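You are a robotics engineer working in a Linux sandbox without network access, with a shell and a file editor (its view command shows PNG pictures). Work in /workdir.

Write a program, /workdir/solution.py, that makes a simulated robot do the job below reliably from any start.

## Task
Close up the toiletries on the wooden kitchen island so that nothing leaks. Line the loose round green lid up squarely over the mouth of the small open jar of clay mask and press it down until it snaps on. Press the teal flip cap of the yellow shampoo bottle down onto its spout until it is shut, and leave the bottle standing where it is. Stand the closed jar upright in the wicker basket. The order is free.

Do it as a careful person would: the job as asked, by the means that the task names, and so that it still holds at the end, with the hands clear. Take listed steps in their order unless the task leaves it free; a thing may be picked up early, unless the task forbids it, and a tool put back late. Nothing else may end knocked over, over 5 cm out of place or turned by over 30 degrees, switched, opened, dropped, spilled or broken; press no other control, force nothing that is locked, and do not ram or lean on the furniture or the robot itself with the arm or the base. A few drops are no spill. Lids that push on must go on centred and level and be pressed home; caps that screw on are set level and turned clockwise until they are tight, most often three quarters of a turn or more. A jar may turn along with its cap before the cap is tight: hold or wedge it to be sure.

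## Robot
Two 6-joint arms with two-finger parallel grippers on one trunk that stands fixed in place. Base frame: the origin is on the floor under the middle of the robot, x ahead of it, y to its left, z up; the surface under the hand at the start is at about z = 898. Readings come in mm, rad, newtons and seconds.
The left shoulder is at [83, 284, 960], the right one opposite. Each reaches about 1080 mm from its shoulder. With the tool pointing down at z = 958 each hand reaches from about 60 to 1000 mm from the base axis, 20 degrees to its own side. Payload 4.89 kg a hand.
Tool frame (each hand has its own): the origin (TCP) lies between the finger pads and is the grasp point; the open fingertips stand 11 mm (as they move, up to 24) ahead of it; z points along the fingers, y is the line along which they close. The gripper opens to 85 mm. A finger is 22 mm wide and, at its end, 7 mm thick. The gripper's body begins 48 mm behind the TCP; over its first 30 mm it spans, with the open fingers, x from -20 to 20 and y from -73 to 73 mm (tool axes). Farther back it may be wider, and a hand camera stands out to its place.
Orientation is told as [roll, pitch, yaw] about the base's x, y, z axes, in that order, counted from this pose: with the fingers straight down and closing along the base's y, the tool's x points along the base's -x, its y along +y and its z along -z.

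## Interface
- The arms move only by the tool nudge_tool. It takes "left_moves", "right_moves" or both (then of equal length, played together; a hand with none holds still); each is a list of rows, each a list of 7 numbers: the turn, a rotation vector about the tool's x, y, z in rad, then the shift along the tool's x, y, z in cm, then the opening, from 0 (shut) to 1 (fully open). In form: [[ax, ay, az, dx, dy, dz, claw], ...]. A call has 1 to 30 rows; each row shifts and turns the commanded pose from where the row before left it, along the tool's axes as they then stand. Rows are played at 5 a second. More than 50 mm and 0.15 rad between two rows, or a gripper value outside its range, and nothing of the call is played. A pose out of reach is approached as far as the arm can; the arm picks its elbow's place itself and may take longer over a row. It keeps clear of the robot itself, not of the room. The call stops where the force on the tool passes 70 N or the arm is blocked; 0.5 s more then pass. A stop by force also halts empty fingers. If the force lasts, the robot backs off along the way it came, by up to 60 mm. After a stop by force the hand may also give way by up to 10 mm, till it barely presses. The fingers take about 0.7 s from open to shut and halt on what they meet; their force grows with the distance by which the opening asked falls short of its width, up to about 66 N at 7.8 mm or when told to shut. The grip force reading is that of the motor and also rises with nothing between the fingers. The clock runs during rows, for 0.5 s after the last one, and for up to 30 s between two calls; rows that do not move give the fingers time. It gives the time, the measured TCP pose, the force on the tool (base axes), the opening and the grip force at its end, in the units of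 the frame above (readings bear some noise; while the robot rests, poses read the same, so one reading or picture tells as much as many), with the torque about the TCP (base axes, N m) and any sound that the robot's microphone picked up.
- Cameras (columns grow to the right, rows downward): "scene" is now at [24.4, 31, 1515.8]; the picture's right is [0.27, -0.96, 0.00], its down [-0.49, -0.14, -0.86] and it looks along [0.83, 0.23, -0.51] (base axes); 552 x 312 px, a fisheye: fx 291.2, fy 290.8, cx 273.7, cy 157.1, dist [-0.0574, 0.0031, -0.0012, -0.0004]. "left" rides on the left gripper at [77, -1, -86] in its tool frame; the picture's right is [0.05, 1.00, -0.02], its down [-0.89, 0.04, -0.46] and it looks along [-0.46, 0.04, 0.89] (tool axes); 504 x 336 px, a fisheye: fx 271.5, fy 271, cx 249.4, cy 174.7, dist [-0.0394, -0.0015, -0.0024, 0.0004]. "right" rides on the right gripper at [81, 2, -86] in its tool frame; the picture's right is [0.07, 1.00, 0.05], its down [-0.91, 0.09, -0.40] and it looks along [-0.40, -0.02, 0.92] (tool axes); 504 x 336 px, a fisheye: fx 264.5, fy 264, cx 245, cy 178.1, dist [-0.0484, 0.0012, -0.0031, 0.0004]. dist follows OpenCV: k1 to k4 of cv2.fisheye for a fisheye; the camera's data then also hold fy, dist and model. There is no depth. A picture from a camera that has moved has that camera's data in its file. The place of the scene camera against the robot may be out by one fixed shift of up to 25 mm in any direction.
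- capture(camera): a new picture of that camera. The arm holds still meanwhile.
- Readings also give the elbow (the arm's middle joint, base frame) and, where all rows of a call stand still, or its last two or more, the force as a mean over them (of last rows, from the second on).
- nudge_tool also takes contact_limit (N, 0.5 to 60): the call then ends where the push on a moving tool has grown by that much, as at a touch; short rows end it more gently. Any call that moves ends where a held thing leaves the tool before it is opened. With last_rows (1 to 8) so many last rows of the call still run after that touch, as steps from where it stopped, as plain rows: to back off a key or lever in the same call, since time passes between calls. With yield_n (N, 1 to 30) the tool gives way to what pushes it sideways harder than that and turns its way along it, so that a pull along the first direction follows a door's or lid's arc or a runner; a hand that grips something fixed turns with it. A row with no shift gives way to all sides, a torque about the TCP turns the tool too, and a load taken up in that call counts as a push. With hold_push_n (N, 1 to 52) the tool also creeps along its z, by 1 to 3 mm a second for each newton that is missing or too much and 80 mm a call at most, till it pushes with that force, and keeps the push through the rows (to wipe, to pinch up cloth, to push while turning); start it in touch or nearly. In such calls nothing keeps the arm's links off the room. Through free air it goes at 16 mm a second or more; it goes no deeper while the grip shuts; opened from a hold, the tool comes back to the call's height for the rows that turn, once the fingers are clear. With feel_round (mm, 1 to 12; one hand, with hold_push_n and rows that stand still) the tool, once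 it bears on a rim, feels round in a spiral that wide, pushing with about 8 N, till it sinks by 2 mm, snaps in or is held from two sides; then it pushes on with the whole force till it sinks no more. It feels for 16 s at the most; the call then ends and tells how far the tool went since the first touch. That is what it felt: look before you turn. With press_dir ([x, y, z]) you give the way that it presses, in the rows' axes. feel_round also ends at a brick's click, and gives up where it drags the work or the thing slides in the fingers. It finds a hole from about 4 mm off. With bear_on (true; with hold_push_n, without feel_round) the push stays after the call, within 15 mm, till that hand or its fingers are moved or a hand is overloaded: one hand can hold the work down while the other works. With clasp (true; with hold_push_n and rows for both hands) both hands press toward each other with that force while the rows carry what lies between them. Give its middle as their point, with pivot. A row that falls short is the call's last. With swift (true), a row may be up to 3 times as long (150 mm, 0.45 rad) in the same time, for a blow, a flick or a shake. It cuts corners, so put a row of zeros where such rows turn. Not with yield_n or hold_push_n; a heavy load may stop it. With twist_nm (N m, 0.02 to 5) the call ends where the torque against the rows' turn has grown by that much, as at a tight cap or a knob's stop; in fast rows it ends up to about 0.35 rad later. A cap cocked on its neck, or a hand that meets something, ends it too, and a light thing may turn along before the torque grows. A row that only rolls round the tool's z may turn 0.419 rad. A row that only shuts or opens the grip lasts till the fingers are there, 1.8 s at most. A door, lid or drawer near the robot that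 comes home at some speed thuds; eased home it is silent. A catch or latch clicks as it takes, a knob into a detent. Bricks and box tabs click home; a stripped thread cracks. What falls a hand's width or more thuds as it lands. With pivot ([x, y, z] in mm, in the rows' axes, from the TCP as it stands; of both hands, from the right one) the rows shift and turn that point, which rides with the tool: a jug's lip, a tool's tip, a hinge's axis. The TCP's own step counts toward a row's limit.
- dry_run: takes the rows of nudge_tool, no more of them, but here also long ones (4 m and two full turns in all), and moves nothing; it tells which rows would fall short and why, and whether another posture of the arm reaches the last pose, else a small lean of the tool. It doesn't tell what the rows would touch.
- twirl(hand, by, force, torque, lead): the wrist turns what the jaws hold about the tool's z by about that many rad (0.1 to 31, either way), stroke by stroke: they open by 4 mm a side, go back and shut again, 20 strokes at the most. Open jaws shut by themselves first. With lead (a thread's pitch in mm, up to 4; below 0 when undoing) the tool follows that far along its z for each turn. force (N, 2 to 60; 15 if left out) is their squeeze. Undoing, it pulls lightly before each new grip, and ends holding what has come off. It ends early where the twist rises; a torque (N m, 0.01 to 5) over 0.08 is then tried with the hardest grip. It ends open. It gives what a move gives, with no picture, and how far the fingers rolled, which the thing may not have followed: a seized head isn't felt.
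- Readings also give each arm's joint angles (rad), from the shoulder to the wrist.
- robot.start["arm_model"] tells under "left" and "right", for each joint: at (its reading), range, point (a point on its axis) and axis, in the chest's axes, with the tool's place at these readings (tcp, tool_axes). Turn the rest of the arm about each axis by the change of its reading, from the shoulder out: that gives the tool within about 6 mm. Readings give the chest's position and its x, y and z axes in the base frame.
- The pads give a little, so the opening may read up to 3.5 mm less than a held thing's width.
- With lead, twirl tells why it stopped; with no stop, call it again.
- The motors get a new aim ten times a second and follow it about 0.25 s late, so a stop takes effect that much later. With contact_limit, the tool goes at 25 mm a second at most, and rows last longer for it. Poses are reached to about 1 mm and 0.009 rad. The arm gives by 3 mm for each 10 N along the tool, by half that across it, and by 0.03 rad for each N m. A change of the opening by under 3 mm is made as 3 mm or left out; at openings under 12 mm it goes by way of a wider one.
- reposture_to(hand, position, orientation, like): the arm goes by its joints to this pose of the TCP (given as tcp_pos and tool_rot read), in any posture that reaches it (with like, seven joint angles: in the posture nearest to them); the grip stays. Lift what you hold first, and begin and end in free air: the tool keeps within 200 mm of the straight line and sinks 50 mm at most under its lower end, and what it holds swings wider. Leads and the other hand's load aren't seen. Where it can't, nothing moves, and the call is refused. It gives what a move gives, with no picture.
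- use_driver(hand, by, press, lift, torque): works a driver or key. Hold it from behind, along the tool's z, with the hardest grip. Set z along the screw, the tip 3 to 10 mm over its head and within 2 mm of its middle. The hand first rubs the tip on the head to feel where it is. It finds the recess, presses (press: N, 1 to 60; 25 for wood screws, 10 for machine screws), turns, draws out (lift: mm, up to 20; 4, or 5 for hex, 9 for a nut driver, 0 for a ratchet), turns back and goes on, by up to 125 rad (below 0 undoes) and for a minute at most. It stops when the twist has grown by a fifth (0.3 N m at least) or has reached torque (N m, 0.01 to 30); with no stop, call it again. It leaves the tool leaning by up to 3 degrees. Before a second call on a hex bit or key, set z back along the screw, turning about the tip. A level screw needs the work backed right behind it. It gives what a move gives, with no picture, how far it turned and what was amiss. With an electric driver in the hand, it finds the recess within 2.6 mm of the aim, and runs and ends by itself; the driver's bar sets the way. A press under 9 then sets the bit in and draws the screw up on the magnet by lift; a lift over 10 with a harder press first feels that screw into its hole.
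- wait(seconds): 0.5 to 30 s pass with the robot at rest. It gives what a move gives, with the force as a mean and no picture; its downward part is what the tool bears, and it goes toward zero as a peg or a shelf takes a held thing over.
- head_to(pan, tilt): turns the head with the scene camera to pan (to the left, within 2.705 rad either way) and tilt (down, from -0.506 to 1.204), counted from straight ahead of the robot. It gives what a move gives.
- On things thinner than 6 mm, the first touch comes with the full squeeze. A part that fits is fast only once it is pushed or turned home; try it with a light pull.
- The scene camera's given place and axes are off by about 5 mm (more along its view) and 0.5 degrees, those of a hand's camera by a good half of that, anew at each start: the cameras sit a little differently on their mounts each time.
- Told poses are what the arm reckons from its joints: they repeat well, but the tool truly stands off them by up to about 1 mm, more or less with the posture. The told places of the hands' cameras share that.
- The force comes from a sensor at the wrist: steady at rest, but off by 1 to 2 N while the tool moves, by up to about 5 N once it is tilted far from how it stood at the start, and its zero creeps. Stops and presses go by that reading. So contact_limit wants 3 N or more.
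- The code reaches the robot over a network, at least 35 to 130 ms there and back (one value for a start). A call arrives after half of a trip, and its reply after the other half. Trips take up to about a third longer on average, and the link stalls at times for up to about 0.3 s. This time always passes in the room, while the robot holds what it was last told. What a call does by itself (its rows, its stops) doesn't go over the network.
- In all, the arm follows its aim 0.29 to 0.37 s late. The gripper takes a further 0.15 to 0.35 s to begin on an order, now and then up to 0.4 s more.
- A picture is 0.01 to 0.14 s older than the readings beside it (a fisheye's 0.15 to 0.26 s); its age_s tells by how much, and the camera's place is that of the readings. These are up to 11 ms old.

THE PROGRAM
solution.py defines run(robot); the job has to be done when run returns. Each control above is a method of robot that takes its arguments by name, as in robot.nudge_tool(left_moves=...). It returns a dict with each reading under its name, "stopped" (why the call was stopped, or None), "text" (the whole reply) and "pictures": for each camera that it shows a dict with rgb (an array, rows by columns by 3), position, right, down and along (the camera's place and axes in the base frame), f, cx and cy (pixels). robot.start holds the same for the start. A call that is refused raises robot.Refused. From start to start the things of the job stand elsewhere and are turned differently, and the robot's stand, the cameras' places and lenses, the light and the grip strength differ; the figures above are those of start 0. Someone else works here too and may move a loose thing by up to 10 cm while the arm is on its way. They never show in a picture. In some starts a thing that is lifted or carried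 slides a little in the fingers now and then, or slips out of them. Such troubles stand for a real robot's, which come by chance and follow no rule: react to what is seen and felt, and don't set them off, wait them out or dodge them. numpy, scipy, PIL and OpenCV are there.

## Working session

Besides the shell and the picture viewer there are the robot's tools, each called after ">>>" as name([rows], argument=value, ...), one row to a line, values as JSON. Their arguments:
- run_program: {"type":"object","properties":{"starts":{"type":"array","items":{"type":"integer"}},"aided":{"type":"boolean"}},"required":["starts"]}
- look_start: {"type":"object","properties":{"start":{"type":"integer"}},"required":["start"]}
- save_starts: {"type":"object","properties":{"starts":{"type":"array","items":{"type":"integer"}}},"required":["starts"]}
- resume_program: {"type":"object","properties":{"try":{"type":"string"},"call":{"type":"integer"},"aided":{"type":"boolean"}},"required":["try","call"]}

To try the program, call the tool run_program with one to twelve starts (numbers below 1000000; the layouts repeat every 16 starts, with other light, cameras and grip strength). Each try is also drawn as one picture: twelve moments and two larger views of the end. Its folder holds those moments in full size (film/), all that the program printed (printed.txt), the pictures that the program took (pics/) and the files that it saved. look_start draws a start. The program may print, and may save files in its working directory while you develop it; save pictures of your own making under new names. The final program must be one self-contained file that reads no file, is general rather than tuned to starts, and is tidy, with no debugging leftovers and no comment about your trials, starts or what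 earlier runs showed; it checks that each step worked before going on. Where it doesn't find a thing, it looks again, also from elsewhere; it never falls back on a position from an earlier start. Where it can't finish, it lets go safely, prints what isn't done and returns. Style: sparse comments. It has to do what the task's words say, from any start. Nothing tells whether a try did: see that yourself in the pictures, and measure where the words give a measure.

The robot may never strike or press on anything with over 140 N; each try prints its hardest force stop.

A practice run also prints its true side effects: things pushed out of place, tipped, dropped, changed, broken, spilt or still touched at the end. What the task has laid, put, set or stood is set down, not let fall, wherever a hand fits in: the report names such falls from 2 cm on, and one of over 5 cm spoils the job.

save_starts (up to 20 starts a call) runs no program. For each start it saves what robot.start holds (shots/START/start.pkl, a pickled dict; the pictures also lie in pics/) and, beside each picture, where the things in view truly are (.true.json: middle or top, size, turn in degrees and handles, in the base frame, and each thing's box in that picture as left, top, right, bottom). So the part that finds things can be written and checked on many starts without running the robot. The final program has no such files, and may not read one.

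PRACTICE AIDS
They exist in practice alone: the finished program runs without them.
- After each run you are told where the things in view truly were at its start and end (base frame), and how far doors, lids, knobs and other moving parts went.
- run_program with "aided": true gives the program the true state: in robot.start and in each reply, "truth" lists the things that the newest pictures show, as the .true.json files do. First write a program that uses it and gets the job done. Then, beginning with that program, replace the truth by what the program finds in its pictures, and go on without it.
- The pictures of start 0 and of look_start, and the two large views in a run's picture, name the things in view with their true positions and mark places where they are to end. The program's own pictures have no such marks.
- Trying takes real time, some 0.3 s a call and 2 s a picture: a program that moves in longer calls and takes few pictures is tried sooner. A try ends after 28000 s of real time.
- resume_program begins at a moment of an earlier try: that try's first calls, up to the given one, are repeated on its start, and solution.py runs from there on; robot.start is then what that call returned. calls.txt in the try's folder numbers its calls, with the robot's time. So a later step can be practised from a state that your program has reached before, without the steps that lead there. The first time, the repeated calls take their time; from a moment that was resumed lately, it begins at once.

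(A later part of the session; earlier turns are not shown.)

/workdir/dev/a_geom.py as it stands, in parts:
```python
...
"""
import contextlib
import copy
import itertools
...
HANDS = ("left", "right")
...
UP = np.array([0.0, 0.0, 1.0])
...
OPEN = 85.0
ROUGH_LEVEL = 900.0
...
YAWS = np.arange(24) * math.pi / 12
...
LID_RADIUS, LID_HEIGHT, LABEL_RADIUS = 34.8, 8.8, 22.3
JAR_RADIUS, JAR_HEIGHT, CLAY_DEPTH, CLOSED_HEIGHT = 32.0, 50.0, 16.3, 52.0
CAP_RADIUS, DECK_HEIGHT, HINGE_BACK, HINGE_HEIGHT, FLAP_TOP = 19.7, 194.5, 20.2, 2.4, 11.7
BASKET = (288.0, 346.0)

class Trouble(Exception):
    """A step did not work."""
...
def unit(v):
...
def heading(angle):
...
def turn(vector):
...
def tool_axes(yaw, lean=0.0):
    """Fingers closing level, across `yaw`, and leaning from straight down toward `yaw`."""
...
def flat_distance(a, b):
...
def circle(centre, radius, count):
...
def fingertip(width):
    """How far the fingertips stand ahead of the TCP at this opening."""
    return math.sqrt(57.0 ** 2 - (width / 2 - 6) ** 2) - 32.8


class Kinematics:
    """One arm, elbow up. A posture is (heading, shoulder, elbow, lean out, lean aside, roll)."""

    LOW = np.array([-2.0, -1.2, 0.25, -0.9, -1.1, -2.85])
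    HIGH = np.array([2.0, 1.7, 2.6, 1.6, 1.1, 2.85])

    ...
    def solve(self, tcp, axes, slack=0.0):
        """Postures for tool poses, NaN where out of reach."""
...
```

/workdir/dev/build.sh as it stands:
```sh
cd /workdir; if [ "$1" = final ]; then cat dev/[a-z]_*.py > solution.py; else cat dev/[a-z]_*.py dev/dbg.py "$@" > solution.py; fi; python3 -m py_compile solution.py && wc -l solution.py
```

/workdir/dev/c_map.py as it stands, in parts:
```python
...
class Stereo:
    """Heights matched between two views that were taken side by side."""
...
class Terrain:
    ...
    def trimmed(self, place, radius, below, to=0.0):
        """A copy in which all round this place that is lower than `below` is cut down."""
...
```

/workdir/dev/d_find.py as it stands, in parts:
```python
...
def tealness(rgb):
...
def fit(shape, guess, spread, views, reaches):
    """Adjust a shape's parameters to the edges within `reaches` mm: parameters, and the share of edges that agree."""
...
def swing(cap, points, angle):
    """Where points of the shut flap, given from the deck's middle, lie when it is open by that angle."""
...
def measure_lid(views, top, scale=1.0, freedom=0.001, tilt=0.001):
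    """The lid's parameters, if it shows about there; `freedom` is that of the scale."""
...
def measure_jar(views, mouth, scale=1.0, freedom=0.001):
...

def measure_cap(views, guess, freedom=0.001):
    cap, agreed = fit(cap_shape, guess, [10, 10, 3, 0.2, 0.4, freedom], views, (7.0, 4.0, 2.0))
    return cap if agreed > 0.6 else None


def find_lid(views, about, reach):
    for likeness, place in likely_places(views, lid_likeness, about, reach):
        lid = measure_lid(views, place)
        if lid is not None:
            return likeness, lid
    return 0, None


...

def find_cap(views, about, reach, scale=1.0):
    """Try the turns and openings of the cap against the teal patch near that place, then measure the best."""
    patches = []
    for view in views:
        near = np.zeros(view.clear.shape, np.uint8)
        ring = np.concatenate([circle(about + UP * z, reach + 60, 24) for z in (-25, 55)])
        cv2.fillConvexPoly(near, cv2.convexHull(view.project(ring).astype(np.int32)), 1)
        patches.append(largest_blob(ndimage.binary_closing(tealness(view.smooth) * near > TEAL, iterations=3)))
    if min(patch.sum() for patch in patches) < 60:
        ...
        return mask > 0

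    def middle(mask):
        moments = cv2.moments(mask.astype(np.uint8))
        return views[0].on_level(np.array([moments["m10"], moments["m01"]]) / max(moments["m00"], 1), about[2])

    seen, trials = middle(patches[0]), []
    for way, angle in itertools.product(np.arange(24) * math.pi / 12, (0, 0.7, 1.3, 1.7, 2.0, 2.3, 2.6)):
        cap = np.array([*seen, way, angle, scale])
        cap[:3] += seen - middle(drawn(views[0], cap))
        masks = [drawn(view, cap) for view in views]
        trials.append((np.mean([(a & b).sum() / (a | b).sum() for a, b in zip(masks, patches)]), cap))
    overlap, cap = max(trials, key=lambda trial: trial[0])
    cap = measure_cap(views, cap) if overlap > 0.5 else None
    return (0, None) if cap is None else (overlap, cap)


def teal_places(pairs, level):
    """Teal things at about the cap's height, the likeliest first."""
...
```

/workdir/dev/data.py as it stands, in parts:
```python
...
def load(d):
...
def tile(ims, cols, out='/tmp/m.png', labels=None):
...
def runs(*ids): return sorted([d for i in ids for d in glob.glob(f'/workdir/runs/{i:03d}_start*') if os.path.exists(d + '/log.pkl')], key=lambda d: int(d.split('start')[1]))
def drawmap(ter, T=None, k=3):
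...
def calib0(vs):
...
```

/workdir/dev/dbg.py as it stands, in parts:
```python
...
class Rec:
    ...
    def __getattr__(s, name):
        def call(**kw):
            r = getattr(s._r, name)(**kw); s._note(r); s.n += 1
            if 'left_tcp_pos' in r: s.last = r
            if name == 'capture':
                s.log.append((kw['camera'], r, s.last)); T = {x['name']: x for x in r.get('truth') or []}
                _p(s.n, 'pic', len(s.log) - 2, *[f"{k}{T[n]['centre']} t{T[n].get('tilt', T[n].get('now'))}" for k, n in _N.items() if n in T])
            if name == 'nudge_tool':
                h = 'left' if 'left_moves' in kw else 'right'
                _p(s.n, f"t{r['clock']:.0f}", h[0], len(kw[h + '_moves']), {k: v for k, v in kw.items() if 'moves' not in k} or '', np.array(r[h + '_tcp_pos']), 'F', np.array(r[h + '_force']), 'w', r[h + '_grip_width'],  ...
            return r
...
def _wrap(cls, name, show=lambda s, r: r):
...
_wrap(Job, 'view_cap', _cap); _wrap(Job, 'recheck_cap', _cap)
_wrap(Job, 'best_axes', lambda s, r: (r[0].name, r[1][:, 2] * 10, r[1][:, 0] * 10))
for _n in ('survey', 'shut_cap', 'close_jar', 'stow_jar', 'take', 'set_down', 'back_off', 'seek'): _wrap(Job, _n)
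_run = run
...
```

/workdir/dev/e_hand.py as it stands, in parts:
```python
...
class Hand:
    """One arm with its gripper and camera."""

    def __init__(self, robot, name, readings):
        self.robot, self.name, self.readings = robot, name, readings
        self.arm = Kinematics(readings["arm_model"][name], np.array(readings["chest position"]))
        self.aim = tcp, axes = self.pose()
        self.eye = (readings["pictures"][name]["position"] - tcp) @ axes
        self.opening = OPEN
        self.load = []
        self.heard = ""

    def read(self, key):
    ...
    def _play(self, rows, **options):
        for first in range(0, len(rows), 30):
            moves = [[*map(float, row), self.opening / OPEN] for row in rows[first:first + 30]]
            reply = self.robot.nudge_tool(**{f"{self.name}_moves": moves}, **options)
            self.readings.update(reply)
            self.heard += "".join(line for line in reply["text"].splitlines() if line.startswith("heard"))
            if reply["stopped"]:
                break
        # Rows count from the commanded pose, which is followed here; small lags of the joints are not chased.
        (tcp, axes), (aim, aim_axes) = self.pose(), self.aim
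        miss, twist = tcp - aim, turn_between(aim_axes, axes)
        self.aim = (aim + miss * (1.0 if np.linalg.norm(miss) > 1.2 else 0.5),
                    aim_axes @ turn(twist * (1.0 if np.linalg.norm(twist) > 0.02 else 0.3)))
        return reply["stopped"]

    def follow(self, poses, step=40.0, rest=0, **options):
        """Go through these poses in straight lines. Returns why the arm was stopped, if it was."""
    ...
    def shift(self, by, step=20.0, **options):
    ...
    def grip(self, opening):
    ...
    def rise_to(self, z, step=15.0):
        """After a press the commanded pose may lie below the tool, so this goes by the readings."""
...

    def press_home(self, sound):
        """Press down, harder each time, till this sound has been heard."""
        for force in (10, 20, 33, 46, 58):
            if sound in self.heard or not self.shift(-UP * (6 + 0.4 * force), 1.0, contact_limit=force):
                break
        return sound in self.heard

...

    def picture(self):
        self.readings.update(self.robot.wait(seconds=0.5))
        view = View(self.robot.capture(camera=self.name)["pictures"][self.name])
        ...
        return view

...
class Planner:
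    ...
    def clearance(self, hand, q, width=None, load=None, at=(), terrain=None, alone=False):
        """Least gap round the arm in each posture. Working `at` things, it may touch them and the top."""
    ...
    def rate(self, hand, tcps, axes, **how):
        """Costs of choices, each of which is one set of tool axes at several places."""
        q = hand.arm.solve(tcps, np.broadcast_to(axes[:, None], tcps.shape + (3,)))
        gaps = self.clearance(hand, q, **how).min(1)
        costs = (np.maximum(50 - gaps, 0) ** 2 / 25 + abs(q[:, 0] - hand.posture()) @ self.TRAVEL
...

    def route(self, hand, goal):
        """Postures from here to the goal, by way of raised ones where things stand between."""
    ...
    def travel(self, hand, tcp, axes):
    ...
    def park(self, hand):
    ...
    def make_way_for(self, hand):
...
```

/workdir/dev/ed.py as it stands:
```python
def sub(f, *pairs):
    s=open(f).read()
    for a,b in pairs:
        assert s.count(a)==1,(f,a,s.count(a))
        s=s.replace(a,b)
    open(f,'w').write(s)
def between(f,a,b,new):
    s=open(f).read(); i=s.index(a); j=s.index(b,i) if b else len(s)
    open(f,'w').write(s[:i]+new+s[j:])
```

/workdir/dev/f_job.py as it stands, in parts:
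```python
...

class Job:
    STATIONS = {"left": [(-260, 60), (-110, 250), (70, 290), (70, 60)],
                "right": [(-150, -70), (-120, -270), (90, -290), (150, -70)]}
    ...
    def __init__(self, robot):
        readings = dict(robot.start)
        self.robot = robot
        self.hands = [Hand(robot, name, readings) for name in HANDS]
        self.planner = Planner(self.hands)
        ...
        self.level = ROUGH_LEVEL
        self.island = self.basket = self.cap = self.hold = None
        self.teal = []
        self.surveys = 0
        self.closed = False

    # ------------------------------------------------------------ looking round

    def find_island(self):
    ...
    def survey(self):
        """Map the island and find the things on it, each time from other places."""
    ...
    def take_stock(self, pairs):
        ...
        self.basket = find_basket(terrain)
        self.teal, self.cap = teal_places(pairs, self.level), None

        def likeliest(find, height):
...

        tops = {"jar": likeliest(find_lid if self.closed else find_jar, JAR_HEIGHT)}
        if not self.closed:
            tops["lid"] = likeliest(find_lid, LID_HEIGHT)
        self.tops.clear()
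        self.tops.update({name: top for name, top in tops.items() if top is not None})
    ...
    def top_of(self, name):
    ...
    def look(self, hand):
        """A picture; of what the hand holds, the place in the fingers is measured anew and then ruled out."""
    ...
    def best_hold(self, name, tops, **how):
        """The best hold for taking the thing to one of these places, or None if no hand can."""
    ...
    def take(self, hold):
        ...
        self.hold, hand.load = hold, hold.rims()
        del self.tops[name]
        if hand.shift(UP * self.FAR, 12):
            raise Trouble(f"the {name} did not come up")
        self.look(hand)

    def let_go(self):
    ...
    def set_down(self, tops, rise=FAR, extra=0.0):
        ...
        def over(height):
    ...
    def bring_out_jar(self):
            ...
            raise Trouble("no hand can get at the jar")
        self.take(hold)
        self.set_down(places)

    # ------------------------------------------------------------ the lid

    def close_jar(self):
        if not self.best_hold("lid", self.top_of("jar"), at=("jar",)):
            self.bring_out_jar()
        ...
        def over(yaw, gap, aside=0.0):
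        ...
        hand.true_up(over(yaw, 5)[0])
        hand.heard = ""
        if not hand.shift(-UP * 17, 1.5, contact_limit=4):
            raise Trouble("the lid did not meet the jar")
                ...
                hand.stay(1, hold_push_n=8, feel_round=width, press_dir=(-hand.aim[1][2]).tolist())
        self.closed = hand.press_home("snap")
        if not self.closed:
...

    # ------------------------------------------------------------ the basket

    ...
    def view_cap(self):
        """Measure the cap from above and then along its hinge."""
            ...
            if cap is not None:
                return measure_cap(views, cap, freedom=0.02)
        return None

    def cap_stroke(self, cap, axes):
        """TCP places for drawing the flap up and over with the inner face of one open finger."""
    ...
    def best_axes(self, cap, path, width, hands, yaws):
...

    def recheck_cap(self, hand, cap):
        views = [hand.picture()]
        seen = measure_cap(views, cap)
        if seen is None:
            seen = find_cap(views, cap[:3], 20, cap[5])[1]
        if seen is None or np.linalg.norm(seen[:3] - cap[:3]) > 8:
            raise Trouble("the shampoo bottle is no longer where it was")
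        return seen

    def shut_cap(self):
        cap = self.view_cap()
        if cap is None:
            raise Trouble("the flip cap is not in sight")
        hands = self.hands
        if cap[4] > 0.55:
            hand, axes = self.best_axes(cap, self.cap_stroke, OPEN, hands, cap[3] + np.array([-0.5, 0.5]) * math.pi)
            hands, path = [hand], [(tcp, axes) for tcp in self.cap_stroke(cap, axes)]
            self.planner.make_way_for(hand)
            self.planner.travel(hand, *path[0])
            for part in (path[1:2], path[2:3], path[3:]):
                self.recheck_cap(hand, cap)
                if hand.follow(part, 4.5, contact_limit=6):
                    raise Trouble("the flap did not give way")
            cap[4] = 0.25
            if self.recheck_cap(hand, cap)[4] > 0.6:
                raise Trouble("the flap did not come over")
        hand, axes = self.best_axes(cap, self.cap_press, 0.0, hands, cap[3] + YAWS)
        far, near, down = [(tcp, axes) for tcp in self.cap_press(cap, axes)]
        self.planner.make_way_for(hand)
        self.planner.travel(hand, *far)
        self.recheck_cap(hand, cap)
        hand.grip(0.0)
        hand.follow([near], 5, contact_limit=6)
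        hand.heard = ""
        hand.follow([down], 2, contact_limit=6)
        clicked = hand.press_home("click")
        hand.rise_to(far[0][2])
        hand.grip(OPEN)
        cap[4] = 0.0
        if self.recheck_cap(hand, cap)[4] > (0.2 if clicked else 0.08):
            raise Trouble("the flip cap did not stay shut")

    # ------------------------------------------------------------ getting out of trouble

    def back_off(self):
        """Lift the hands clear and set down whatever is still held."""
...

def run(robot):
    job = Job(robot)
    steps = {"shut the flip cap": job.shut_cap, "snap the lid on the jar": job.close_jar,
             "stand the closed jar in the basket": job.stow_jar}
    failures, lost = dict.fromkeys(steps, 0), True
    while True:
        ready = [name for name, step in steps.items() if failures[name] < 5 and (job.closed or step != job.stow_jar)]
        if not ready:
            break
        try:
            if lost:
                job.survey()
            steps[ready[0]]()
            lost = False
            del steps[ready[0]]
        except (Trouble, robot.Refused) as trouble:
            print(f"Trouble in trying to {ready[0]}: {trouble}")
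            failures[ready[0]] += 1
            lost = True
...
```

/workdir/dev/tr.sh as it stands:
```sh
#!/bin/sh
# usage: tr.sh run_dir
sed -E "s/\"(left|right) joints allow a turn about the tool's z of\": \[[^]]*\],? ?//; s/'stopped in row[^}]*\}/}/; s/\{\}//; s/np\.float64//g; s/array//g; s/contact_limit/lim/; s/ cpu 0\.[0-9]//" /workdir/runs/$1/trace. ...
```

```bash
cd /workdir && cat > /tmp/capfit.py <<'EOF'
exec(open('/workdir/dev/data.py').read())
F='junior shampoo bottle flip lid'; B='junior shampoo bottle'
D=[]
for d in runs(12)+runs(10):
    vs,T,st=load(d); calib0(vs)
    for k,v in enumerate(vs[16:24]):
        if F in v.truth and B in v.truth and v.truth[B]['tilt']==0:
            f,b=v.truth[F],v.truth[B]
            g=np.array([*b['centre'][:2],b['foot_top_z'][1],math.radians(b['yaw']+90),math.radians(f['now']),1])
            if np.linalg.norm(v.origin-g[:3])<330: D.append((d[-7:],k,v,g))
pickle.dump(D,open('/tmp/capD.pkl','wb'))
print(len(D))
def mk(G,tab):
    rc,hc,rf,z0,z1,hb,hh=G
    def sw(cap,points,angle):
        hinge=heading(cap[3])*hb+UP*hh
        return cap[:3]+cap[5]*(hinge+(points-hinge)@turn(heading(cap[3]+math.pi/2)*angle).T)
    def shape(p):
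        collar=np.concatenate([circle(UP*z,rc,48) for z in (0,-hc)]); flap=np.concatenate([circle(UP*z,rf,48) for z in (z0,z1)])
        S=[p[:3]+p[5]*collar,sw(p,flap,p[4])]
        if tab==1: S[1]=np.concatenate([S[1],sw(p,np.array(list(itertools.product((-24.3,),(-7,7),(4,6.7))))@turn(UP*p[3]).T,p[4])])
        return [(S,lambda rgb:120*tealness(rgb),False)]
    return shape
def ev(G,tab=0,show=False,spread=[10,10,3,.2,.4,.001]):
    sh=mk(G,tab); E=[]
    for n,k,v,g in D:
        c,q=fit(sh,g,spread,[v],(4.,2.)); E.append([k,*(c-g)[:3],*np.degrees((c-g)[3:5]),q])
    E=np.array(E)
    if show:
        for k in range(8): e=E[E[:,0]==k][:,1:]; print(k,e.mean(0),e.std(0),e[:,-1].min().round(2))
    return E[:,-1].mean()
G=[19.7,15,19.7,2.4,11.7,20.2,2.4]
print(ev(G,0,True)); print(ev(G,1,True))
for i in range(7):
    r=[]
    for s in (-1,1):
        H=list(G); H[i]+=s*(0.4 if i in(0,2) else 0.8); r.append(round(ev(H,1),3))
    print(i,r)
EOF
python3 /tmp/capfit.py
```

```text
106
0 [ 0.05  0.29 -1.04 -0.09  0.53  0.97] [0.47 0.45 1.79 0.59 3.84 0.03] 0.91
1 [ 0.02 -0.04 -0.91 -0.69 -0.62  0.91] [0.89 0.94 1.13 1.05 0.99 0.06] 0.77
2 [-0.23 -0.05 -1.12 -1.03 -0.08  0.93] [0.77 0.95 1.59 1.04 1.21 0.05] 0.83
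3 [-0.2   0.07 -0.53 -1.17 -0.38  0.92] [0.72 0.77 0.93 0.94 0.85 0.06] 0.8
4 [-0.52  0.49  0.17 -1.02 -0.55  0.86] [0.79 0.87 1.06 1.07 1.5  0.1 ] 0.59
5 [ 0.88 -0.33 -2.21  2.53 -3.51  0.94] [1.06 0.63 1.65 1.66 2.18 0.06] 0.82
6 [ 0.6  -0.54 -2.3   1.56 -3.38  0.96] [0.92 0.87 1.5  2.74 1.41 0.04] 0.86
7 [ 0.52 -0.43 -1.7  -0.23 -4.06  0.98] [0.99 0.87 1.53 0.95 2.95 0.02] 0.93
0.9304740345723677
0 [ 0.05  0.29 -1.16 -0.09  1.43  0.99] [0.47 0.43 1.53 0.64 9.34 0.02] 0.94
1 [ 0.44 -0.76 -1.66 -0.59 -0.13  0.9 ] [0.85 0.93 1.07 1.26 0.9  0.06] 0.78
2 [ 0.01 -0.53 -1.8  -0.75 -0.22  0.94] [0.7  0.86 1.5  0.97 1.24 0.05] 0.83
3 [-0.05 -0.19 -0.91 -1.11 -0.42  0.91] [0.72 0.79 1.07 1.06 1.26 0.07] 0.74
4 [-0.12 -0.09 -0.03 -0.6  -0.23  0.84] [1.24 1.82 1.18 1.6  1.98 0.12] 0.5
5 [ 1.51 -0.58 -3.4  -4.32 -0.39  0.92] [1.35 0.64 2.2  2.97 1.56 0.06] 0.79
6 [ 1.45 -1.   -4.46 -7.45  0.39  0.95] [0.96 1.04 2.   5.18 0.93 0.04] 0.87
7 [ 1.07 -0.62 -2.46 -3.66 -3.4   0.93] [1.   0.98 2.08 5.01 4.85 0.04] 0.85
0.9213258224912221
0 [np.float64(0.896), np.float64(0.922)]
1 [np.float64(0.913), np.float64(0.916)]
2 [np.float64(0.913), np.float64(0.909)]
3 [np.float64(0.917), np.float64(0.904)]
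4 [np.float64(0.914), np.float64(0.911)]
5 [np.float64(0.896), np.float64(0.878)]
6 [np.float64(0.904), np.float64(0.912)]
```

```bash
cd /workdir && python3 - <<'EOF'
import pickle,glob
for d in sorted(glob.glob('/workdir/runs/01[02]_start*')):
    log,_,st=pickle.load(open(d+'/log.pkl','rb'))
    L=[(c,last) for c,r,last in log if c!='scene']; out=[]
    for (c0,a),(c,b) in zip(L,L[1:]):
        if c==c0 and a[c+'_grip_width']>80>b[c+'_grip_width']: out.append(round(a[c+'_force'][2]-b[c+'_force'][2],1))
    print(d[-7:],out,end='; ')
print([k for k in b if 'force' in k]); print(b['text'][:600])
EOF
```

```text
start11 [1.4, 3.2]; _start6 [0.5, 3.6]; _start0 [0.8, 2.2]; start17 [0.4, 0.7]; start18 [0.7, 2.0]; start19 [0.7, 1.8]; start20 [0.6, 2.6]; start21 [0.0, 0.4, 0.8, 1.0, 1.0]; start23 [0.7, 1.7]; start24 [1.3, 2.8]; start25 [1.1, 2.2]; start26 [1.0, 1.7]; start28 [1.2, 3.2]; start29 [0.6, 4.3]; ['left_force', 'left_mean force', 'left_grasp_force', 'right_force', 'right_mean force', 'right_grasp_force']
clock: 703.8
left_tcp_pos: [331.6, 520.9, 1338.7]
left_tool_rot: [0.005, -0.004, -1.365]
left_force: [-0.7, -0.7, 0.4]
left_mean force: [-1.0, -0.59, 0.36]
left_ft_torque: [0.11, -0.09, -0.02]
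left_grip_width: 85.0
left_grasp_force: 0.0
left_joint angles: [-0.841, -0.394, 0.0, 1.344, 0.953, 1.566, -2.208]
left_elbow: [-44.0, 294.0, 1352.1]
right_tcp_pos: [847.4, -439.7, 1127.1]
right_tool_rot: [0.007, 0.002, 2.096]
right_force: [-1.1, 0.8, -1.1]
right_mean force: [-1.04, 0.92, -1.12]
right_ft_torque: [-0.11, -0.11, -0.01]
right_grip_width: 85.0
right_grasp_force: 0.1
right_joint angles: [-0.19
```

```bash
cd /workdir && python3 - <<'EOF'
import pickle,glob
for d in sorted(glob.glob('/workdir/runs/01[02]_start*')):
    log,_,st=pickle.load(open(d+'/log.pkl','rb'))
    L=[(c,last) for c,r,last in log if c!='scene']; out=[]
    for (c0,a),(c,b) in zip(L,L[1:]):
        if c==c0 and a[c+'_grip_width']>80>b[c+'_grip_width']: out.append(round(a[c+'_mean force'][2]-b[c+'_mean force'][2],1))
    print(d[-7:],out,end='; ')
EOF
dev/tr.sh 012_start17 | tail -32 | cut -c1-140
```

```text
start11 [1.1, 3.6]; _start6 [0.6, 3.6]; _start0 [0.8, 2.4]; start17 [0.6, 0.7]; start18 [0.5, 2.0]; start19 [0.8, 1.8]; start20 [0.7, 2.5]; start21 [0.2, 0.4, 0.5, 0.8, 1.1]; start23 [0.6, 2.1]; start24 [1.1, 2.8]; start25 [1.0, 2.1]; start26 [0.8, 1.6]; start28 [1.1, 3.3]; start29 [0.5, 4.3]; 122 t226 l 3  [ 329.7  518.  1341.1] F [ 0.9 -0.1  0.8] w 85.1  
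123 t231 r 16  [ 584.2 -212.7 1064.3] F [0.7 0.5 0. ] w 85.1  
125 pic 30 lid[583.0, -213.0, 955.0] t0 jar[583.0, -213.0, 931.0] t0 bot[883.0, -9.0, 1004.0] t0 flap[883.0, -9.0, 1107.0] t-0.0
  >> look None
  >> sight (0.4, {'jar': ([ 582.5, -212.9,  957.7])}, {'lid': 0.996, 'jar': 1.002})
126 t235 r 14 {'lim': 8} [ 582.7 -212.8  997.5] F [ 0.2  1.3 -0.8] w 85.1  
128 pic 31 lid[583.0, -213.0, 955.0] t0 jar[583.0, -213.0, 931.0] t0 bot[883.0, -9.0, 1004.0] t0 flap[883.0, -9.0, 1107.0] t-0.0
  >> look None
  >> sight (0.2, {'jar': ([ 582.3, -212.7,  958. ])}, {'lid': 0.996, 'jar': 1.002})
  >> sight (0.2, {'jar': ([ 582.4, -212.8,  957.8])}, {'lid': 0.997, 'jar': 1.002})
129 t241 r 15 {'lim': 4} [ 582.9 -213.1  955.4] F [0.2 0.4 0.5] w 85.1  
130 t244 r 1  [ 583.1 -211.9  955.7] F [-0.1  0.3  1.1] w 71.7  
131 t246 r 10  [ 582.2 -212.1 1065.6] F [ 0.6  0.5 -1.6] w 71.7  
133 pic 32 lid[583.0, -214.0, 1064.0] t0 jar[583.0, -214.0, 1041.0] t0 bot[883.0, -9.0, 1004.0] t0 flap[883.0, -9.0, 1107.0] t-0.0
  >> look (([-0.9,  0. , -2. ]), ([ -0.1,  -0.1, -57.3]), ([ 582.2, -212.9, 1067.4]))
  >> take None
134 t253 r 21  [ 823.7 -391.6 1141.8] F [-0.4  0.7 -1. ] w 71.7  
136 pic 33 lid[824.0, -393.0, 1140.0] t0 jar[823.0, -393.0, 1117.0] t0 bot[883.0, -9.0, 1004.0] t0 flap[883.0, -9.0, 1107.0] t-0.0
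  >> look (([-0.9, -0.1, -1.9]), ([ -0. ,  -0. , -57.3]), ([ 823.4, -392.6, 1143.5]))
137 t261 r 30 {'lim': 6} [ 824.7 -391.1  996.2] F [-0.3  1.  -1.7] w 71.7  
138 t262 r 2 {'lim': 6} [ 824.3 -391.5  985.8] F [ 0.6  0.7 -0.8] w 71.7  
140 pic 34 lid[824.0, -393.0, 985.0] t0 jar[825.0, -393.0, 961.0] t0 bot[883.0, -9.0, 1004.0] t0 flap[883.0, -9.0, 1107.0] t-0.0
  >> look (([-0.9,  0.1, -2. ]), ([ -0.1,   0. , -57.3]), ([ 824.1, -392.4,  987.9]))
141 t268 r 18 {'lim': 4} [ 824.2 -391.7  961.6] F [-1.   1.   0.8] w 71.7  stopped in row 16 (right hand): touch
142 t269 r 1  [ 824.2 -391.7  961.7] F [-0.5  0.8  0. ] w 85.1  
143 t272 r 12  [ 824.  -391.3 1141. ] F [-0.4  0.3  0.1] w 85.1  
145 pic 35 lid[824.0, -393.0, 961.0] t0 jar[824.0, -393.0, 937.0] t0 bot[883.0, -9.0, 1004.0] t0 flap[883.0, -9.0, 1107.0] t-0.0
  >> look None
  >> sight (0.5, {'jar': ([ 824.5, -392.4,  963.6])}, {'lid': 0.997, 'jar': 1.002})
  >> set_down None
  >> stow_jar None cpu 1.3
146 t278 r 18  [ 329.9 -519.4 1340.2] F [ 0.1  0.9 -0.1] w 85.1  
```

```bash
cd /workdir && mkdir -p bak && cp dev/[a-z]_*.py bak/ && python3 - <<'EOF'
exec(open('/workdir/dev/ed.py').read())
H='/workdir/dev/e_hand.py'; J='/workdir/dev/f_job.py'; A='/workdir/dev/a_geom.py'; D='/workdir/dev/d_find.py'
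between(H,'    def press_home(self','    def picture(self)','''    def press_home(self, sound, forces):
        """Press down, harder each time, till this sound has been heard or the tool slips off."""
        zero, lowest = self.read("force")[2], self.pose()[0][2] - 12
        for force in forces:
            if sound in self.heard or self.pose()[0][2] < lowest:
                break
            more = float(np.clip(force + zero - self.read("force")[2], 4, force))
            depth = 6 + 0.9 * more
            self.shift(-UP * depth, max(1.0, depth / 29), contact_limit=more)
        return sound in self.heard

    def press_with_tips(self, poses, sound):
        far, near, down = poses
        self.grip(0.0)
        self.heard = ""
        if self.follow([far, near], 5, contact_limit=6):
            raise Trouble("the fingers met something on their way down")
        self.follow([down], 2, contact_limit=6)
        heard = self.press_home(sound, (12, 24, 36, 48, 60))
        self.rise_to(far[0][2])
        self.grip(OPEN)
        return heard

''')
sub(H,('''        """Costs of choices, each of which is one set of tool axes at several places."""
        q = hand.arm.solve(tcps, np.broadcast_to(axes[:, None], tcps.shape + (3,)))
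''','''        """Costs of choices, each of which is several places, with tool axes for each or for all."""
        q = hand.arm.solve(tcps, np.broadcast_to(axes.reshape(len(axes), -1, 3, 3), tcps.shape + (3,)))
'''),
('''    def route(self, hand, goal):''','''    def best_axes(self, path, yaws, hands, **how):
        """The hand and the tool axes that best suit a path, which is a function from tool axes to poses."""
        leans = np.linspace(-1.2, 1.2, 13).repeat(len(yaws))
        axes = [tool_axes(yaw, lean) for yaw, lean in zip(itertools.cycle(yaws), leans)]
        tcps, turned = map(np.array, zip(*(zip(*path(one)) for one in axes)))
        # A hand that leans sees more with its camera on top.
        costs = np.array([self.rate(hand, tcps, turned, alone=True, **how) for hand in hands]) + 30 * abs(leans) + 5 * leans
        if np.isinf(costs.min()):
            raise Trouble("no hand can get there")
        hand, best = np.unravel_index(np.argmin(costs), costs.shape)
        return hands[hand], axes[best]

    def route(self, hand, goal):'''))
sub(A,('''    return math.sqrt(57.0 ** 2 - (width / 2 - 6) ** 2) - 32.8
''','''    return math.sqrt(57.0 ** 2 - (width / 2 - 6) ** 2) - 32.8


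def pressing_poses(place, normal, axes):
    """Poses for coming down on a surface with the tips of the shut fingers."""
    corner = (*np.clip(12 * normal @ axes[:, :2], -1, 1) * (-11, -7), fingertip(0))
    return [(place - axes @ corner + UP * rise, axes) for rise in (70, 28, 0)]
'''),
('BASKET = (288.0','FLAP_END = 22.3\nBASKET = (288.0'))
between(J,'    def cap_stroke(self','    # ------------------------------------------------------------ getting out','''    def recheck_cap(self, hand, cap):
        seen = measure_flap([hand.picture()], cap)
        if seen is None or flat_distance(seen, cap) > 8:
            raise Trouble("the shampoo bottle is no longer where it was")
        return seen

    def go_to_cap(self, cap, path, yaws, hands, width):
        terrain = self.planner.terrain.trimmed(cap[:3] + heading(cap[3]) * 14, 66, DECK_HEIGHT + 65, DECK_HEIGHT - 70)
        hand, axes = self.planner.best_axes(path, cap[3] + yaws, hands, width=width, terrain=terrain)
        self.planner.make_way_for(hand)
        self.planner.travel(hand, *path(axes)[0])
        cap[:2] = self.recheck_cap(hand, cap)[:2]
        return hand, axes

    def fold_flap(self, cap, hands):
        hand, axes = self.go_to_cap(cap, lambda axes: FlapStroke(cap, axes).poses, YAWS[6::12], hands, OPEN)

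        def move(poses):
            if hand.follow(poses, 4, contact_limit=8):
                raise Trouble("the hand met something at the flip cap")

        move(FlapStroke(cap, axes).above)
        cap[:2] = self.recheck_cap(hand, cap)[:2]
        stroke = FlapStroke(cap, axes)
        move(stroke.astride)
        self.recheck_cap(hand, cap)
        hand.grip(stroke.width)
        move(stroke.rolling)
        hand.follow(stroke.folding, 3, contact_limit=6)
        hand.grip(OPEN)
        hand.follow(stroke.leaving, 8)
        cap[4] = self.recheck_cap(hand, cap)[4]
        return hand

    def shut_cap(self):
        cap, hands = self.view_cap(), self.hands
        for _ in range(5):
            if cap[4] > FlapStroke.FOLDED:
                hands = [self.fold_flap(cap, hands)]
        if cap[4] > FlapStroke.FOLDED:
            raise Trouble("the flap did not come over")

        def pressing(axes):
            back = heading(cap[3])
            return pressing_poses(cap[:3] - 11 * back + UP * (FLAP_TOP + 2), unit(UP + 0.09 * back), axes)

        hand, axes = self.go_to_cap(cap, pressing, YAWS, hands, 0.0)
        self.clicked |= hand.press_with_tips(pressing(axes), "click")
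        if self.recheck_cap(hand, cap)[4] > 0.2 or not self.clicked:
            self.clicked = False
            raise Trouble("the flip cap did not click shut")
        self.shut = True

''')
sub(J,('''                return measure_cap(views, cap, freedom=0.02)
        return None
''','''                return fit(cap_shape, cap, [10, 10, 3, 0.2, 0.4, 0.02], views, (3.0, 2.0))[0]
        raise Trouble("the flip cap is not in sight")
'''),
('''class Job:
''','''class FlapStroke:
    """One stroke that brings the flap over, with the fingers astride the cap.

    The bottle would tip before the hinge turns, so the front finger backs it while the hand rolls about that
    fingertip and the rear finger lifts the flap. A flap that lies far back would jam between closing fingers,
    so they then close only as far as to touch it, and it takes a further stroke.
    """

    JAMS, FOLDED, ROLLED = 1.8, 0.55, 0.68

    def __init__(self, cap, axes):
        back, hinge, angle = heading(cap[3]), heading(cap[3] - math.pi / 2), cap[4]
        first, depth = np.interp(angle, (1.8, 2.25), (0.17, 0.0)), np.interp(angle, (2.25, 2.6), (8, 20))
        front = cap[:3] - back * CAP_RADIUS - UP * depth
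        room = OPEN - (swing(cap, UP * FLAP_TOP - back * FLAP_END, angle) - front) @ turn(hinge * first) @ back
        if angle > self.JAMS:
            self.width, fold = OPEN - room + 2 if room > 5.5 else OPEN, 0 * UP
        else:
            self.width, fold, room = 58.0, -23 * back - 12 * UP, 24.0

        def pose(roll, width, shift=0.0):
            rolled = turn(hinge * roll) @ axes
            tip = (-11 * np.clip(2 * axes[2, 0], -1, 1), -np.sign(axes[:, 1] @ back) * width / 2, fingertip(width))
            return front + shift - rolled @ tip, rolled

        wide, close = -back * min(room - 8, room / 2), -back * max(room / 2, min(room, 4))
        self.above = [pose(first, OPEN, wide + UP * (depth + rise)) for rise in (90, 50)]
        self.astride = [pose(first, OPEN, shift) for shift in (wide + UP * (depth + 11), close + UP * (depth + 6), close)]
        self.rolling = [pose(roll, self.width) for roll in np.linspace(first, self.ROLLED, 12)]
        self.folding = [pose(self.ROLLED, self.width, fold)]
        self.leaving = [pose(self.ROLLED, self.width, fold - 16 * back + UP * rise) for rise in (20, 75)]
        self.poses = self.above + self.astride + self.rolling[3::4] + self.folding + self.leaving


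class Job:
'''),
('''        self.island = self.basket = self.cap = self.hold = None
''','''        self.island = self.basket = self.hold = None
'''),
('''        self.closed = False

''','''        self.clicked = self.shut = self.covered = self.snapped = self.stowed = False

'''),
('''        self.teal, self.cap = teal_places(pairs, self.level), None
''','''        self.teal = teal_places(pairs, self.level)
'''),
('''        tops = {"jar": likeliest(find_lid if self.closed else find_jar, JAR_HEIGHT)}
        if not self.closed:
            tops["lid"] = likeliest(find_lid, LID_HEIGHT)
''','''        tops = {"jar": likeliest(find_lid, CLOSED_HEIGHT)}
        self.covered = tops["jar"] is not None
        if not self.covered:
            tops = {"jar": likeliest(find_jar, JAR_HEIGHT), "lid": likeliest(find_lid, LID_HEIGHT)}
            self.snapped &= tops["lid"] is None
'''),
('''        del self.tops[name]
        if hand.shift(UP * self.FAR, 12):
            raise Trouble(f"the {name} did not come up")
        self.look(hand)
''','''        top = self.tops.pop(name)
        if hand.shift(UP * self.FAR, 12):
            raise Trouble(f"the {name} did not come up")
        view = self.look(hand)
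        if self.covered and measure_jar([view], top - UP * (CLOSED_HEIGHT - JAR_HEIGHT)) is not None:
            self.tops["jar"], self.covered, self.snapped = top, False, False
            hold.name, hold.height = "lid", LID_HEIGHT
            raise Trouble("the lid came off the jar")
'''),
('''    def close_jar(self):
        if not self.best_hold("lid"''','''    def put_lid_on(self):
        if not self.best_hold("lid"'''),
('''        self.take(hold)
        self.set_down(places, **how)
''','''        self.take(hold)
        self.set_down(places, **how)
        self.stowed = True
'''))
between(J,'        self.closed = hand.press_home("snap")','    # ------------------------------------------------------------ the basket','''        self.covered, self.snapped = True, hand.press_home("snap", (8,))
        self.let_go()
        hand.rise_to(over(yaw, 80)[0][2])

    def press_lid(self):
        def pressing(axes):
            return pressing_poses(self.top_of("jar"), UP, axes)

        hand, axes = self.planner.best_axes(pressing, YAWS, self.hands, width=0.0, at=("jar",))
        self.planner.make_way_for(hand)
        self.planner.travel(hand, *pressing(axes)[0])
        self.check_lid(hand)
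        self.snapped = hand.press_with_tips(pressing(axes), "snap")
        self.check_lid(hand)

    def check_lid(self, hand):
        lid = measure_lid([hand.picture()], self.tops["jar"], self.scales["lid"], tilt=0.2)
        if lid is None or flat_distance(lid, self.tops["jar"]) > 12:
            raise Trouble("the jar is no longer where it was")
        self.tops["jar"] = lid[:3]

    def close_jar(self):
        if not self.covered:
            self.put_lid_on()
        if not self.snapped:
            self.press_lid()
        if not self.snapped:
            # Without a snap, lifting the jar by its lid shows whether that is fast.
            self.bring_out_jar()
            self.snapped = True

''')
s=open(J).read().replace('self.closed','self.covered'); open(J,'w').write(s)
between(J,'def run(robot):',None,'''def run(robot):
    job = Job(robot)
    failures, lost = collections.Counter(), True
    while ready := [(name, step) for name, step in job.undone() if step and failures[name] < 5]:
        name, step = ready[0]
        try:
            job.survey() if lost else step()
            lost = False
        except (Trouble, robot.Refused) as trouble:
            print(f"Trouble in trying to {name}: {trouble}")
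            failures[name] += 1
            lost = True
            job.back_off()
    for hand in job.hands:
        with contextlib.suppress(Trouble):
            job.planner.park(hand)
    print("Not done: " + "; ".join(name for name, _ in job.undone()) if job.undone() else "Done.")
''')
sub(J,('''    # ------------------------------------------------------------ looking round
''','''    def undone(self):
        """The names of the steps that are left, each with its method if it can be taken yet."""
        steps = (("shut the flip cap", self.shut_cap, self.shut),
                 ("snap the lid on the jar", self.close_jar, self.snapped),
                 ("stand the closed jar in the basket", self.snapped and self.stow_jar, self.stowed))
        return [(name, step) for name, step, done in steps if not done]

    # ------------------------------------------------------------ looking round
'''))
sub(A,('import contextlib\n','import collections\nimport contextlib\n'))
between(D,'def measure_cap(','def find_lid(','''def measure_cap(views, guess):
    cap, agreed = fit(cap_shape, guess, [10, 10, 3, 0.2, 0.4, 0.001], views, (7.0, 4.0, 2.0))
    return cap if agreed > 0.6 else None


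def measure_flap(views, cap):
    """Measure a cap whose place is known, however far its flap is open."""
    cap, agreed = max((fit(cap_shape, [*cap[:4], angle, cap[5]], [10, 10, 0.5, 0.01, 0.4, 0.001], views, (7.0, 4.0, 2.0))
                       for angle in np.arange(0.1, 2.7, 0.35)), key=lambda result: result[1])
    return cap if agreed > 0.5 else None


''')
sub(D,('def find_cap(views, about, reach, scale=1.0):','def find_cap(views, about, reach):'),('np.array([*seen, way, angle, scale])','np.array([*seen, way, angle, 1.0])'))
G='/workdir/dev/dbg.py'
sub(G,("and 'mean' not in k}","and 'mean' not in k and 'joints allow' not in k and 'stopped in' not in k}"),
("_wrap(Job, 'best_axes',","_wrap(Planner, 'best_axes',"),("'close_jar', 'stow_jar',","'close_jar', 'put_lid_on', 'press_lid', 'stow_jar',"))
EOF
sh dev/build.sh; cat dev/mock.py
```

```text
1443 solution.py
import pickle, copy
class Mock:
    class Refused(Exception): pass
    def __init__(s, n):
        s.start = pickle.load(open(f'/workdir/shots/{n}/start.pkl', 'rb')); s.r = dict(s.start); s.r['text'] = ''; s.r['pictures'] = {}; s.rows = 0
        s.p = {h: (np.array(s.r[h + '_tcp_pos']), Rotation.from_euler('xyz', s.r[h + '_tool_rot']).as_matrix() @ TOOL_DOWN) for h in HANDS}
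        s.p0 = dict(s.p)
    def nudge_tool(s, **kw):
        for h in HANDS:
            rows = kw.get(h + '_moves') or []
            assert len(rows) <= 30
            for r in rows:
                assert np.linalg.norm(r[:3]) <= .15 and np.linalg.norm(r[3:6]) <= 5
                p, R = s.p[h]; s.p[h] = p + R @ np.array(r[3:6]) * 10, R @ turn(r[:3]); s.r[h + '_grip_width'] = 85 * r[6]; s.rows += 1
            s.r[h + '_tcp_pos'] = s.p[h][0]; s.r[h + '_tool_rot'] = Rotation.from_matrix(s.p[h][1] @ TOOL_DOWN).as_euler('xyz')
        return dict(s.r)
    def wait(s, **kw): return dict(s.r)
    head_to = wait
    def capture(s, camera):
        c = dict(s.start['pictures'][camera])
        if camera != 'scene':
            M = s.p[camera][1] @ s.p0[camera][1].T
            c['position'] = s.p[camera][0] + M @ (c['position'] - s.p0[camera][0])
            for k in ('right', 'down', 'along'): c[k] = M @ c[k]
            print(camera, c['position'].round(), c['along'].round(2), c['down'].round(2), s.rows)
        return {'pictures': {camera: c}}
```

```bash
cd /workdir && python3 - <<'EOF'
exec(open('/workdir/dev/ed.py').read())
H='/workdir/dev/e_hand.py'; J='/workdir/dev/f_job.py'
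sub(H,('''    def __init__(self, robot, name, readings):
        self.robot, self.name, self.readings = robot, name, readings
''','''    def __init__(self, robot, name, readings, heard):
        self.robot, self.name, self.readings, self.heard = robot, name, readings, heard
'''),('''        self.load = []
        self.heard = ""
''','''        self.load = []
'''),
('''            self.heard += "".join(line for line in reply["text"].splitlines() if line.startswith("heard"))
''','''            self.heard.update(sound for sound in ("click", "snap") if sound in str(reply.get("heard")))
'''),
('''        self.grip(0.0)
        self.heard = ""
''','''        self.grip(0.0)
'''))
sub(J,('''        self.robot = robot
        self.hands = [Hand(robot, name, readings) for name in HANDS]''','''        self.robot, self.heard = robot, set()
        self.hands = [Hand(robot, name, readings, self.heard) for name in HANDS]'''),
('self.clicked = self.shut =','self.shut ='),
('''        hand.heard = ""
''','''        self.heard.discard("snap")
'''),
('''        self.clicked |= hand.press_with_tips(pressing(axes), "click")
        if self.recheck_cap(hand, cap)[4] > 0.2 or not self.clicked:
            self.clicked = False
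''','''        clicked = hand.press_with_tips(pressing(axes), "click")
        if self.recheck_cap(hand, cap)[4] > 0.2 or not clicked:
            self.heard.discard("click")
'''))
EOF
cat >> dev/data.py <<'EOF'
class _R:
    Refused=Exception
def offline(d):
    f='/tmp/job_'+d.split('/')[-1]+'.pkl'
    vs,T,st=load(d); calib0(vs); r=_R(); r.start=st; job=Job(r)
    if os.path.exists(f): job.level,job.basket,job.teal,tops,job.planner.terrain=pickle.load(open(f,'rb')); job.tops.update(tops)
    else:
        job.take_stock([Stereo(a,b,ROUGH_LEVEL) for a,b in zip(vs[:16:2],vs[1:16:2])])
        pickle.dump((job.level,job.basket,job.teal,dict(job.tops),job.planner.terrain),open(f,'wb'))
    T0={}
    for v in vs[15::-1]: T0.update(v.truth)
    return job,vs,T0
def true_cap(T):
    f,b=T['junior shampoo bottle flip lid'],T['junior shampoo bottle']
    return np.array([*b['centre'][:2],b['foot_top_z'][1],math.radians(b['yaw']+90),math.radians(f['now']),1])
EOF
cat > /tmp/plan.py <<'EOF'
exec(open('/workdir/dev/data.py').read())
for d in runs(12,10)+[x for x in runs(7) if x.endswith('t14')]:
    job,vs,T=offline(d); cap=true_cap(T); out=[]
    terrain=job.planner.terrain.trimmed(cap[:3]+heading(cap[3])*14,66,DECK_HEIGHT+65,DECK_HEIGHT-70)
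    for a in (cap[4],1.7):
        cap[4]=a
        try:
            h,ax=job.planner.best_axes(lambda x:FlapStroke(cap,x).poses,cap[3]+YAWS[6::12],job.hands,width=OPEN,terrain=terrain)
            P=FlapStroke(cap,ax).poses; q=h.arm.solve(np.array([p for p,_ in P]),np.array([r for _,r in P]))
            out.append(f"{h.name[0]} lean {-math.asin(ax[2,0]):+.1f} gap {job.planner.clearance(h,q,width=OPEN,terrain=terrain,alone=True).min():.0f} elb {q[:,2].min():.2f} w {FlapStroke(cap,ax).width:.0f}")
        except Trouble: out.append('NONE')
    print(d[-7:],cap[:2],out)
EOF
python3 /tmp/plan.py
```

```text
_start0 [855. 398.] ['l lean -0.2 gap 58 elb 0.58 w 71', 'l lean -0.2 gap 55 elb 0.65 w 58']
_start6 [701. 364.] ['l lean -0.2 gap 12 elb 0.78 w 85', 'l lean -0.0 gap 22 elb 1.13 w 58']
start11 [656. 384.] ['l lean -0.0 gap 55 elb 1.17 w 77', 'l lean -0.0 gap 54 elb 1.28 w 58']
start17 [883.  -9.] ['l lean -0.8 gap 60 elb 0.68 w 76', 'l lean -0.8 gap 56 elb 0.75 w 58']
start18 [942. 219.] ['l lean -0.6 gap 56 elb 0.41 w 69', 'l lean -0.6 gap 54 elb 0.47 w 58']
start19 [941. 263.] ['l lean -0.8 gap 56 elb 0.70 w 76', 'l lean -0.6 gap 56 elb 0.60 w 58']
start20 [827.  39.] ['l lean -0.4 gap 33 elb 0.45 w 77', 'l lean -0.4 gap 31 elb 0.62 w 58']
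start21 [882.  32.] ['l lean -0.6 gap 46 elb 0.42 w 85', 'l lean -0.6 gap 27 elb 0.59 w 58']
start23 [893. 195.] ['l lean -0.6 gap 46 elb 0.57 w 85', 'l lean -0.4 gap 54 elb 0.44 w 58']
start24 [845. -55.] ['l lean -0.8 gap 58 elb 0.75 w 78', 'l lean -0.6 gap 58 elb 0.51 w 58']
start25 [869.  49.] ['l lean -0.6 gap 62 elb 0.59 w 75', 'l lean -0.6 gap 57 elb 0.68 w 58']
start26 [925.  42.] ['NONE', 'NONE']
start28 [767. 241.] ['l lean -0.0 gap 60 elb 0.68 w 69', 'l lean -0.0 gap 55 elb 0.71 w 58']
start29 [952. -70.] ['l lean -1.2 gap 56 elb 0.39 w 80', 'l lean -1.2 gap 56 elb 0.51 w 58']
start14 [911. 323.] ['l lean -0.4 gap 83 elb 0.48 w 69', 'l lean -0.4 gap 81 elb 0.51 w 58']
```

```bash
cd /workdir && grep best_axes runs/012_start26/trace.txt; cat > /tmp/plan2.py <<'EOF'
exec(open('/workdir/dev/data.py').read())
ims=[]
for n in (26,29,21):
    job,vs,T=offline(f'/workdir/runs/012_start{n}'); cap=true_cap(T); ims.append(drawmap(job.planner.terrain,T,3))
    if n!=26: continue
    print({k:(t['centre'],t.get('size')) for k,t in T.items() if 'centre' in t and t['centre'][2]>900})
    terrain=job.planner.terrain.trimmed(cap[:3]+heading(cap[3])*14,66,DECK_HEIGHT+65,DECK_HEIGHT-70)
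    for h in job.hands:
      for yaw in cap[3]+YAWS[6::12]:
        for lean in np.linspace(-1.2,1.2,25):
            P=FlapStroke(cap,tool_axes(yaw,lean)).poses; q=h.arm.solve(np.array([p for p,_ in P]),np.array([r for _,r in P]))
            g=job.planner.clearance(h,q,width=OPEN,terrain=terrain,alone=True)
            if np.isfinite(g).sum()>8: print(h.name,round(yaw,1),round(lean,1),g.round(),q[:5,2])
tile(ims,3)
EOF
python3 /tmp/plan2.py
```

```text
  >> best_axes ('left', array([ 4.7, -5.4, -7. ]), array([ 4.6, -5.2,  7.2])) cpu 0.1
  >> best_axes ('left', array([ 7. ,  1.4, -7. ]), array([-6.8, -1.4, -7.2])) cpu 0.1
{'clay mask jar': ([624.0, -181.0, 921.0], [64.0, 64.0, 49.0]), 'junior shampoo bottle flip lid': ([947.0, 61.0, 1112.0], None), 'wicker basket': ([1020.0, -274.0, 965.0], [291.0, 350.0, 136.0]), 'junior shampoo bottle': ([925.0, 42.0, 994.0], [76.0, 44.0, 195.0]), 'lid': ([602.0, -45.0, 901.0], [72.0, 72.0, 10.0]), 'pies and tarts cookbook': ([795.0, 162.0, 1022.0], [32.0, 180.0, 250.0])}
left 2.3 -1.2 [ -7. -34. -43. -43. -45. -46. -46. -42. -42. -39. -21.] [0.97 1.03 1.08 1.09 1.1 ]
left 2.3 -1.1 [ 16. -22. -42. -42. -45. -42. -45. -42. -42. -22.  -1.] [0.93 1.   1.05 1.06 1.08]
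left 2.3 -1.0 [ 43.   3. -34. -38. -42. -35. -34. -29. -29. -18.  19.] [0.86 0.94 1.01 1.02 1.04]
left 2.3 -0.9 [ 70.  30.  -8. -13. -26. -27. -21. -25. -25.  -9.  36.] [0.77 0.86 0.94 0.95 0.97]
left 2.3 -0.8 [ 82.  44.   9.   5.  -5.  -4.  -7. -18. -18.  -0.  51.] [0.64 0.76 0.85 0.86 0.89]
left 2.3 -0.7 [90. 52. 18. 14.  5. 12. 12. -8. -8.  9. 62.] [0.47 0.63 0.74 0.75 0.79]
left 2.3 -0.6 [-inf  60.  28.  24.  15.  22.  31.   2.   2.  22.  77.] [ nan 0.44 0.59 0.61 0.65]
left 2.3 -0.5 [-inf -inf  36.  33.  24.  31.  41.  18.  18.  37.  91.] [ nan  nan 0.38 0.4  0.47]
left 5.4 0.5 [-inf -inf  -7. -11. -22. -15. -12.  -6.  -6.  14.  60.] [ nan  nan 0.38 0.4  0.47]
left 5.4 0.6 [-inf  19. -15. -20. -30. -27. -24. -17. -17.   2.  48.] [ nan 0.44 0.59 0.61 0.65]
left 5.4 0.7 [ 46.   9. -27. -30. -30. -30. -30. -27. -27. -10.  36.] [0.47 0.63 0.74 0.75 0.79]
left 5.4 0.8 [ 35.  -1. -30. -30. -30. -30. -30. -30. -30. -19.  25.] [0.64 0.76 0.85 0.86 0.89]
left 5.4 0.9 [ 23. -13. -30. -30. -30. -30. -30. -30. -30. -29.  16.] [0.77 0.86 0.94 0.95 0.97]
left 5.4 1.0 [ 12. -26. -34. -38. -42. -35. -34. -30. -30. -30.  10.] [0.86 0.94 1.01 1.02 1.04]
left 5.4 1.1 [ -0. -30. -42. -42. -45. -42. -45. -42. -42. -30.  -1.] [0.93 1.   1.05 1.06 1.08]
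left 5.4 1.2 [-12. -34. -43. -43. -45. -46. -46. -42. -42. -39. -21.] [0.97 1.03 1.08 1.09 1.1 ]
```

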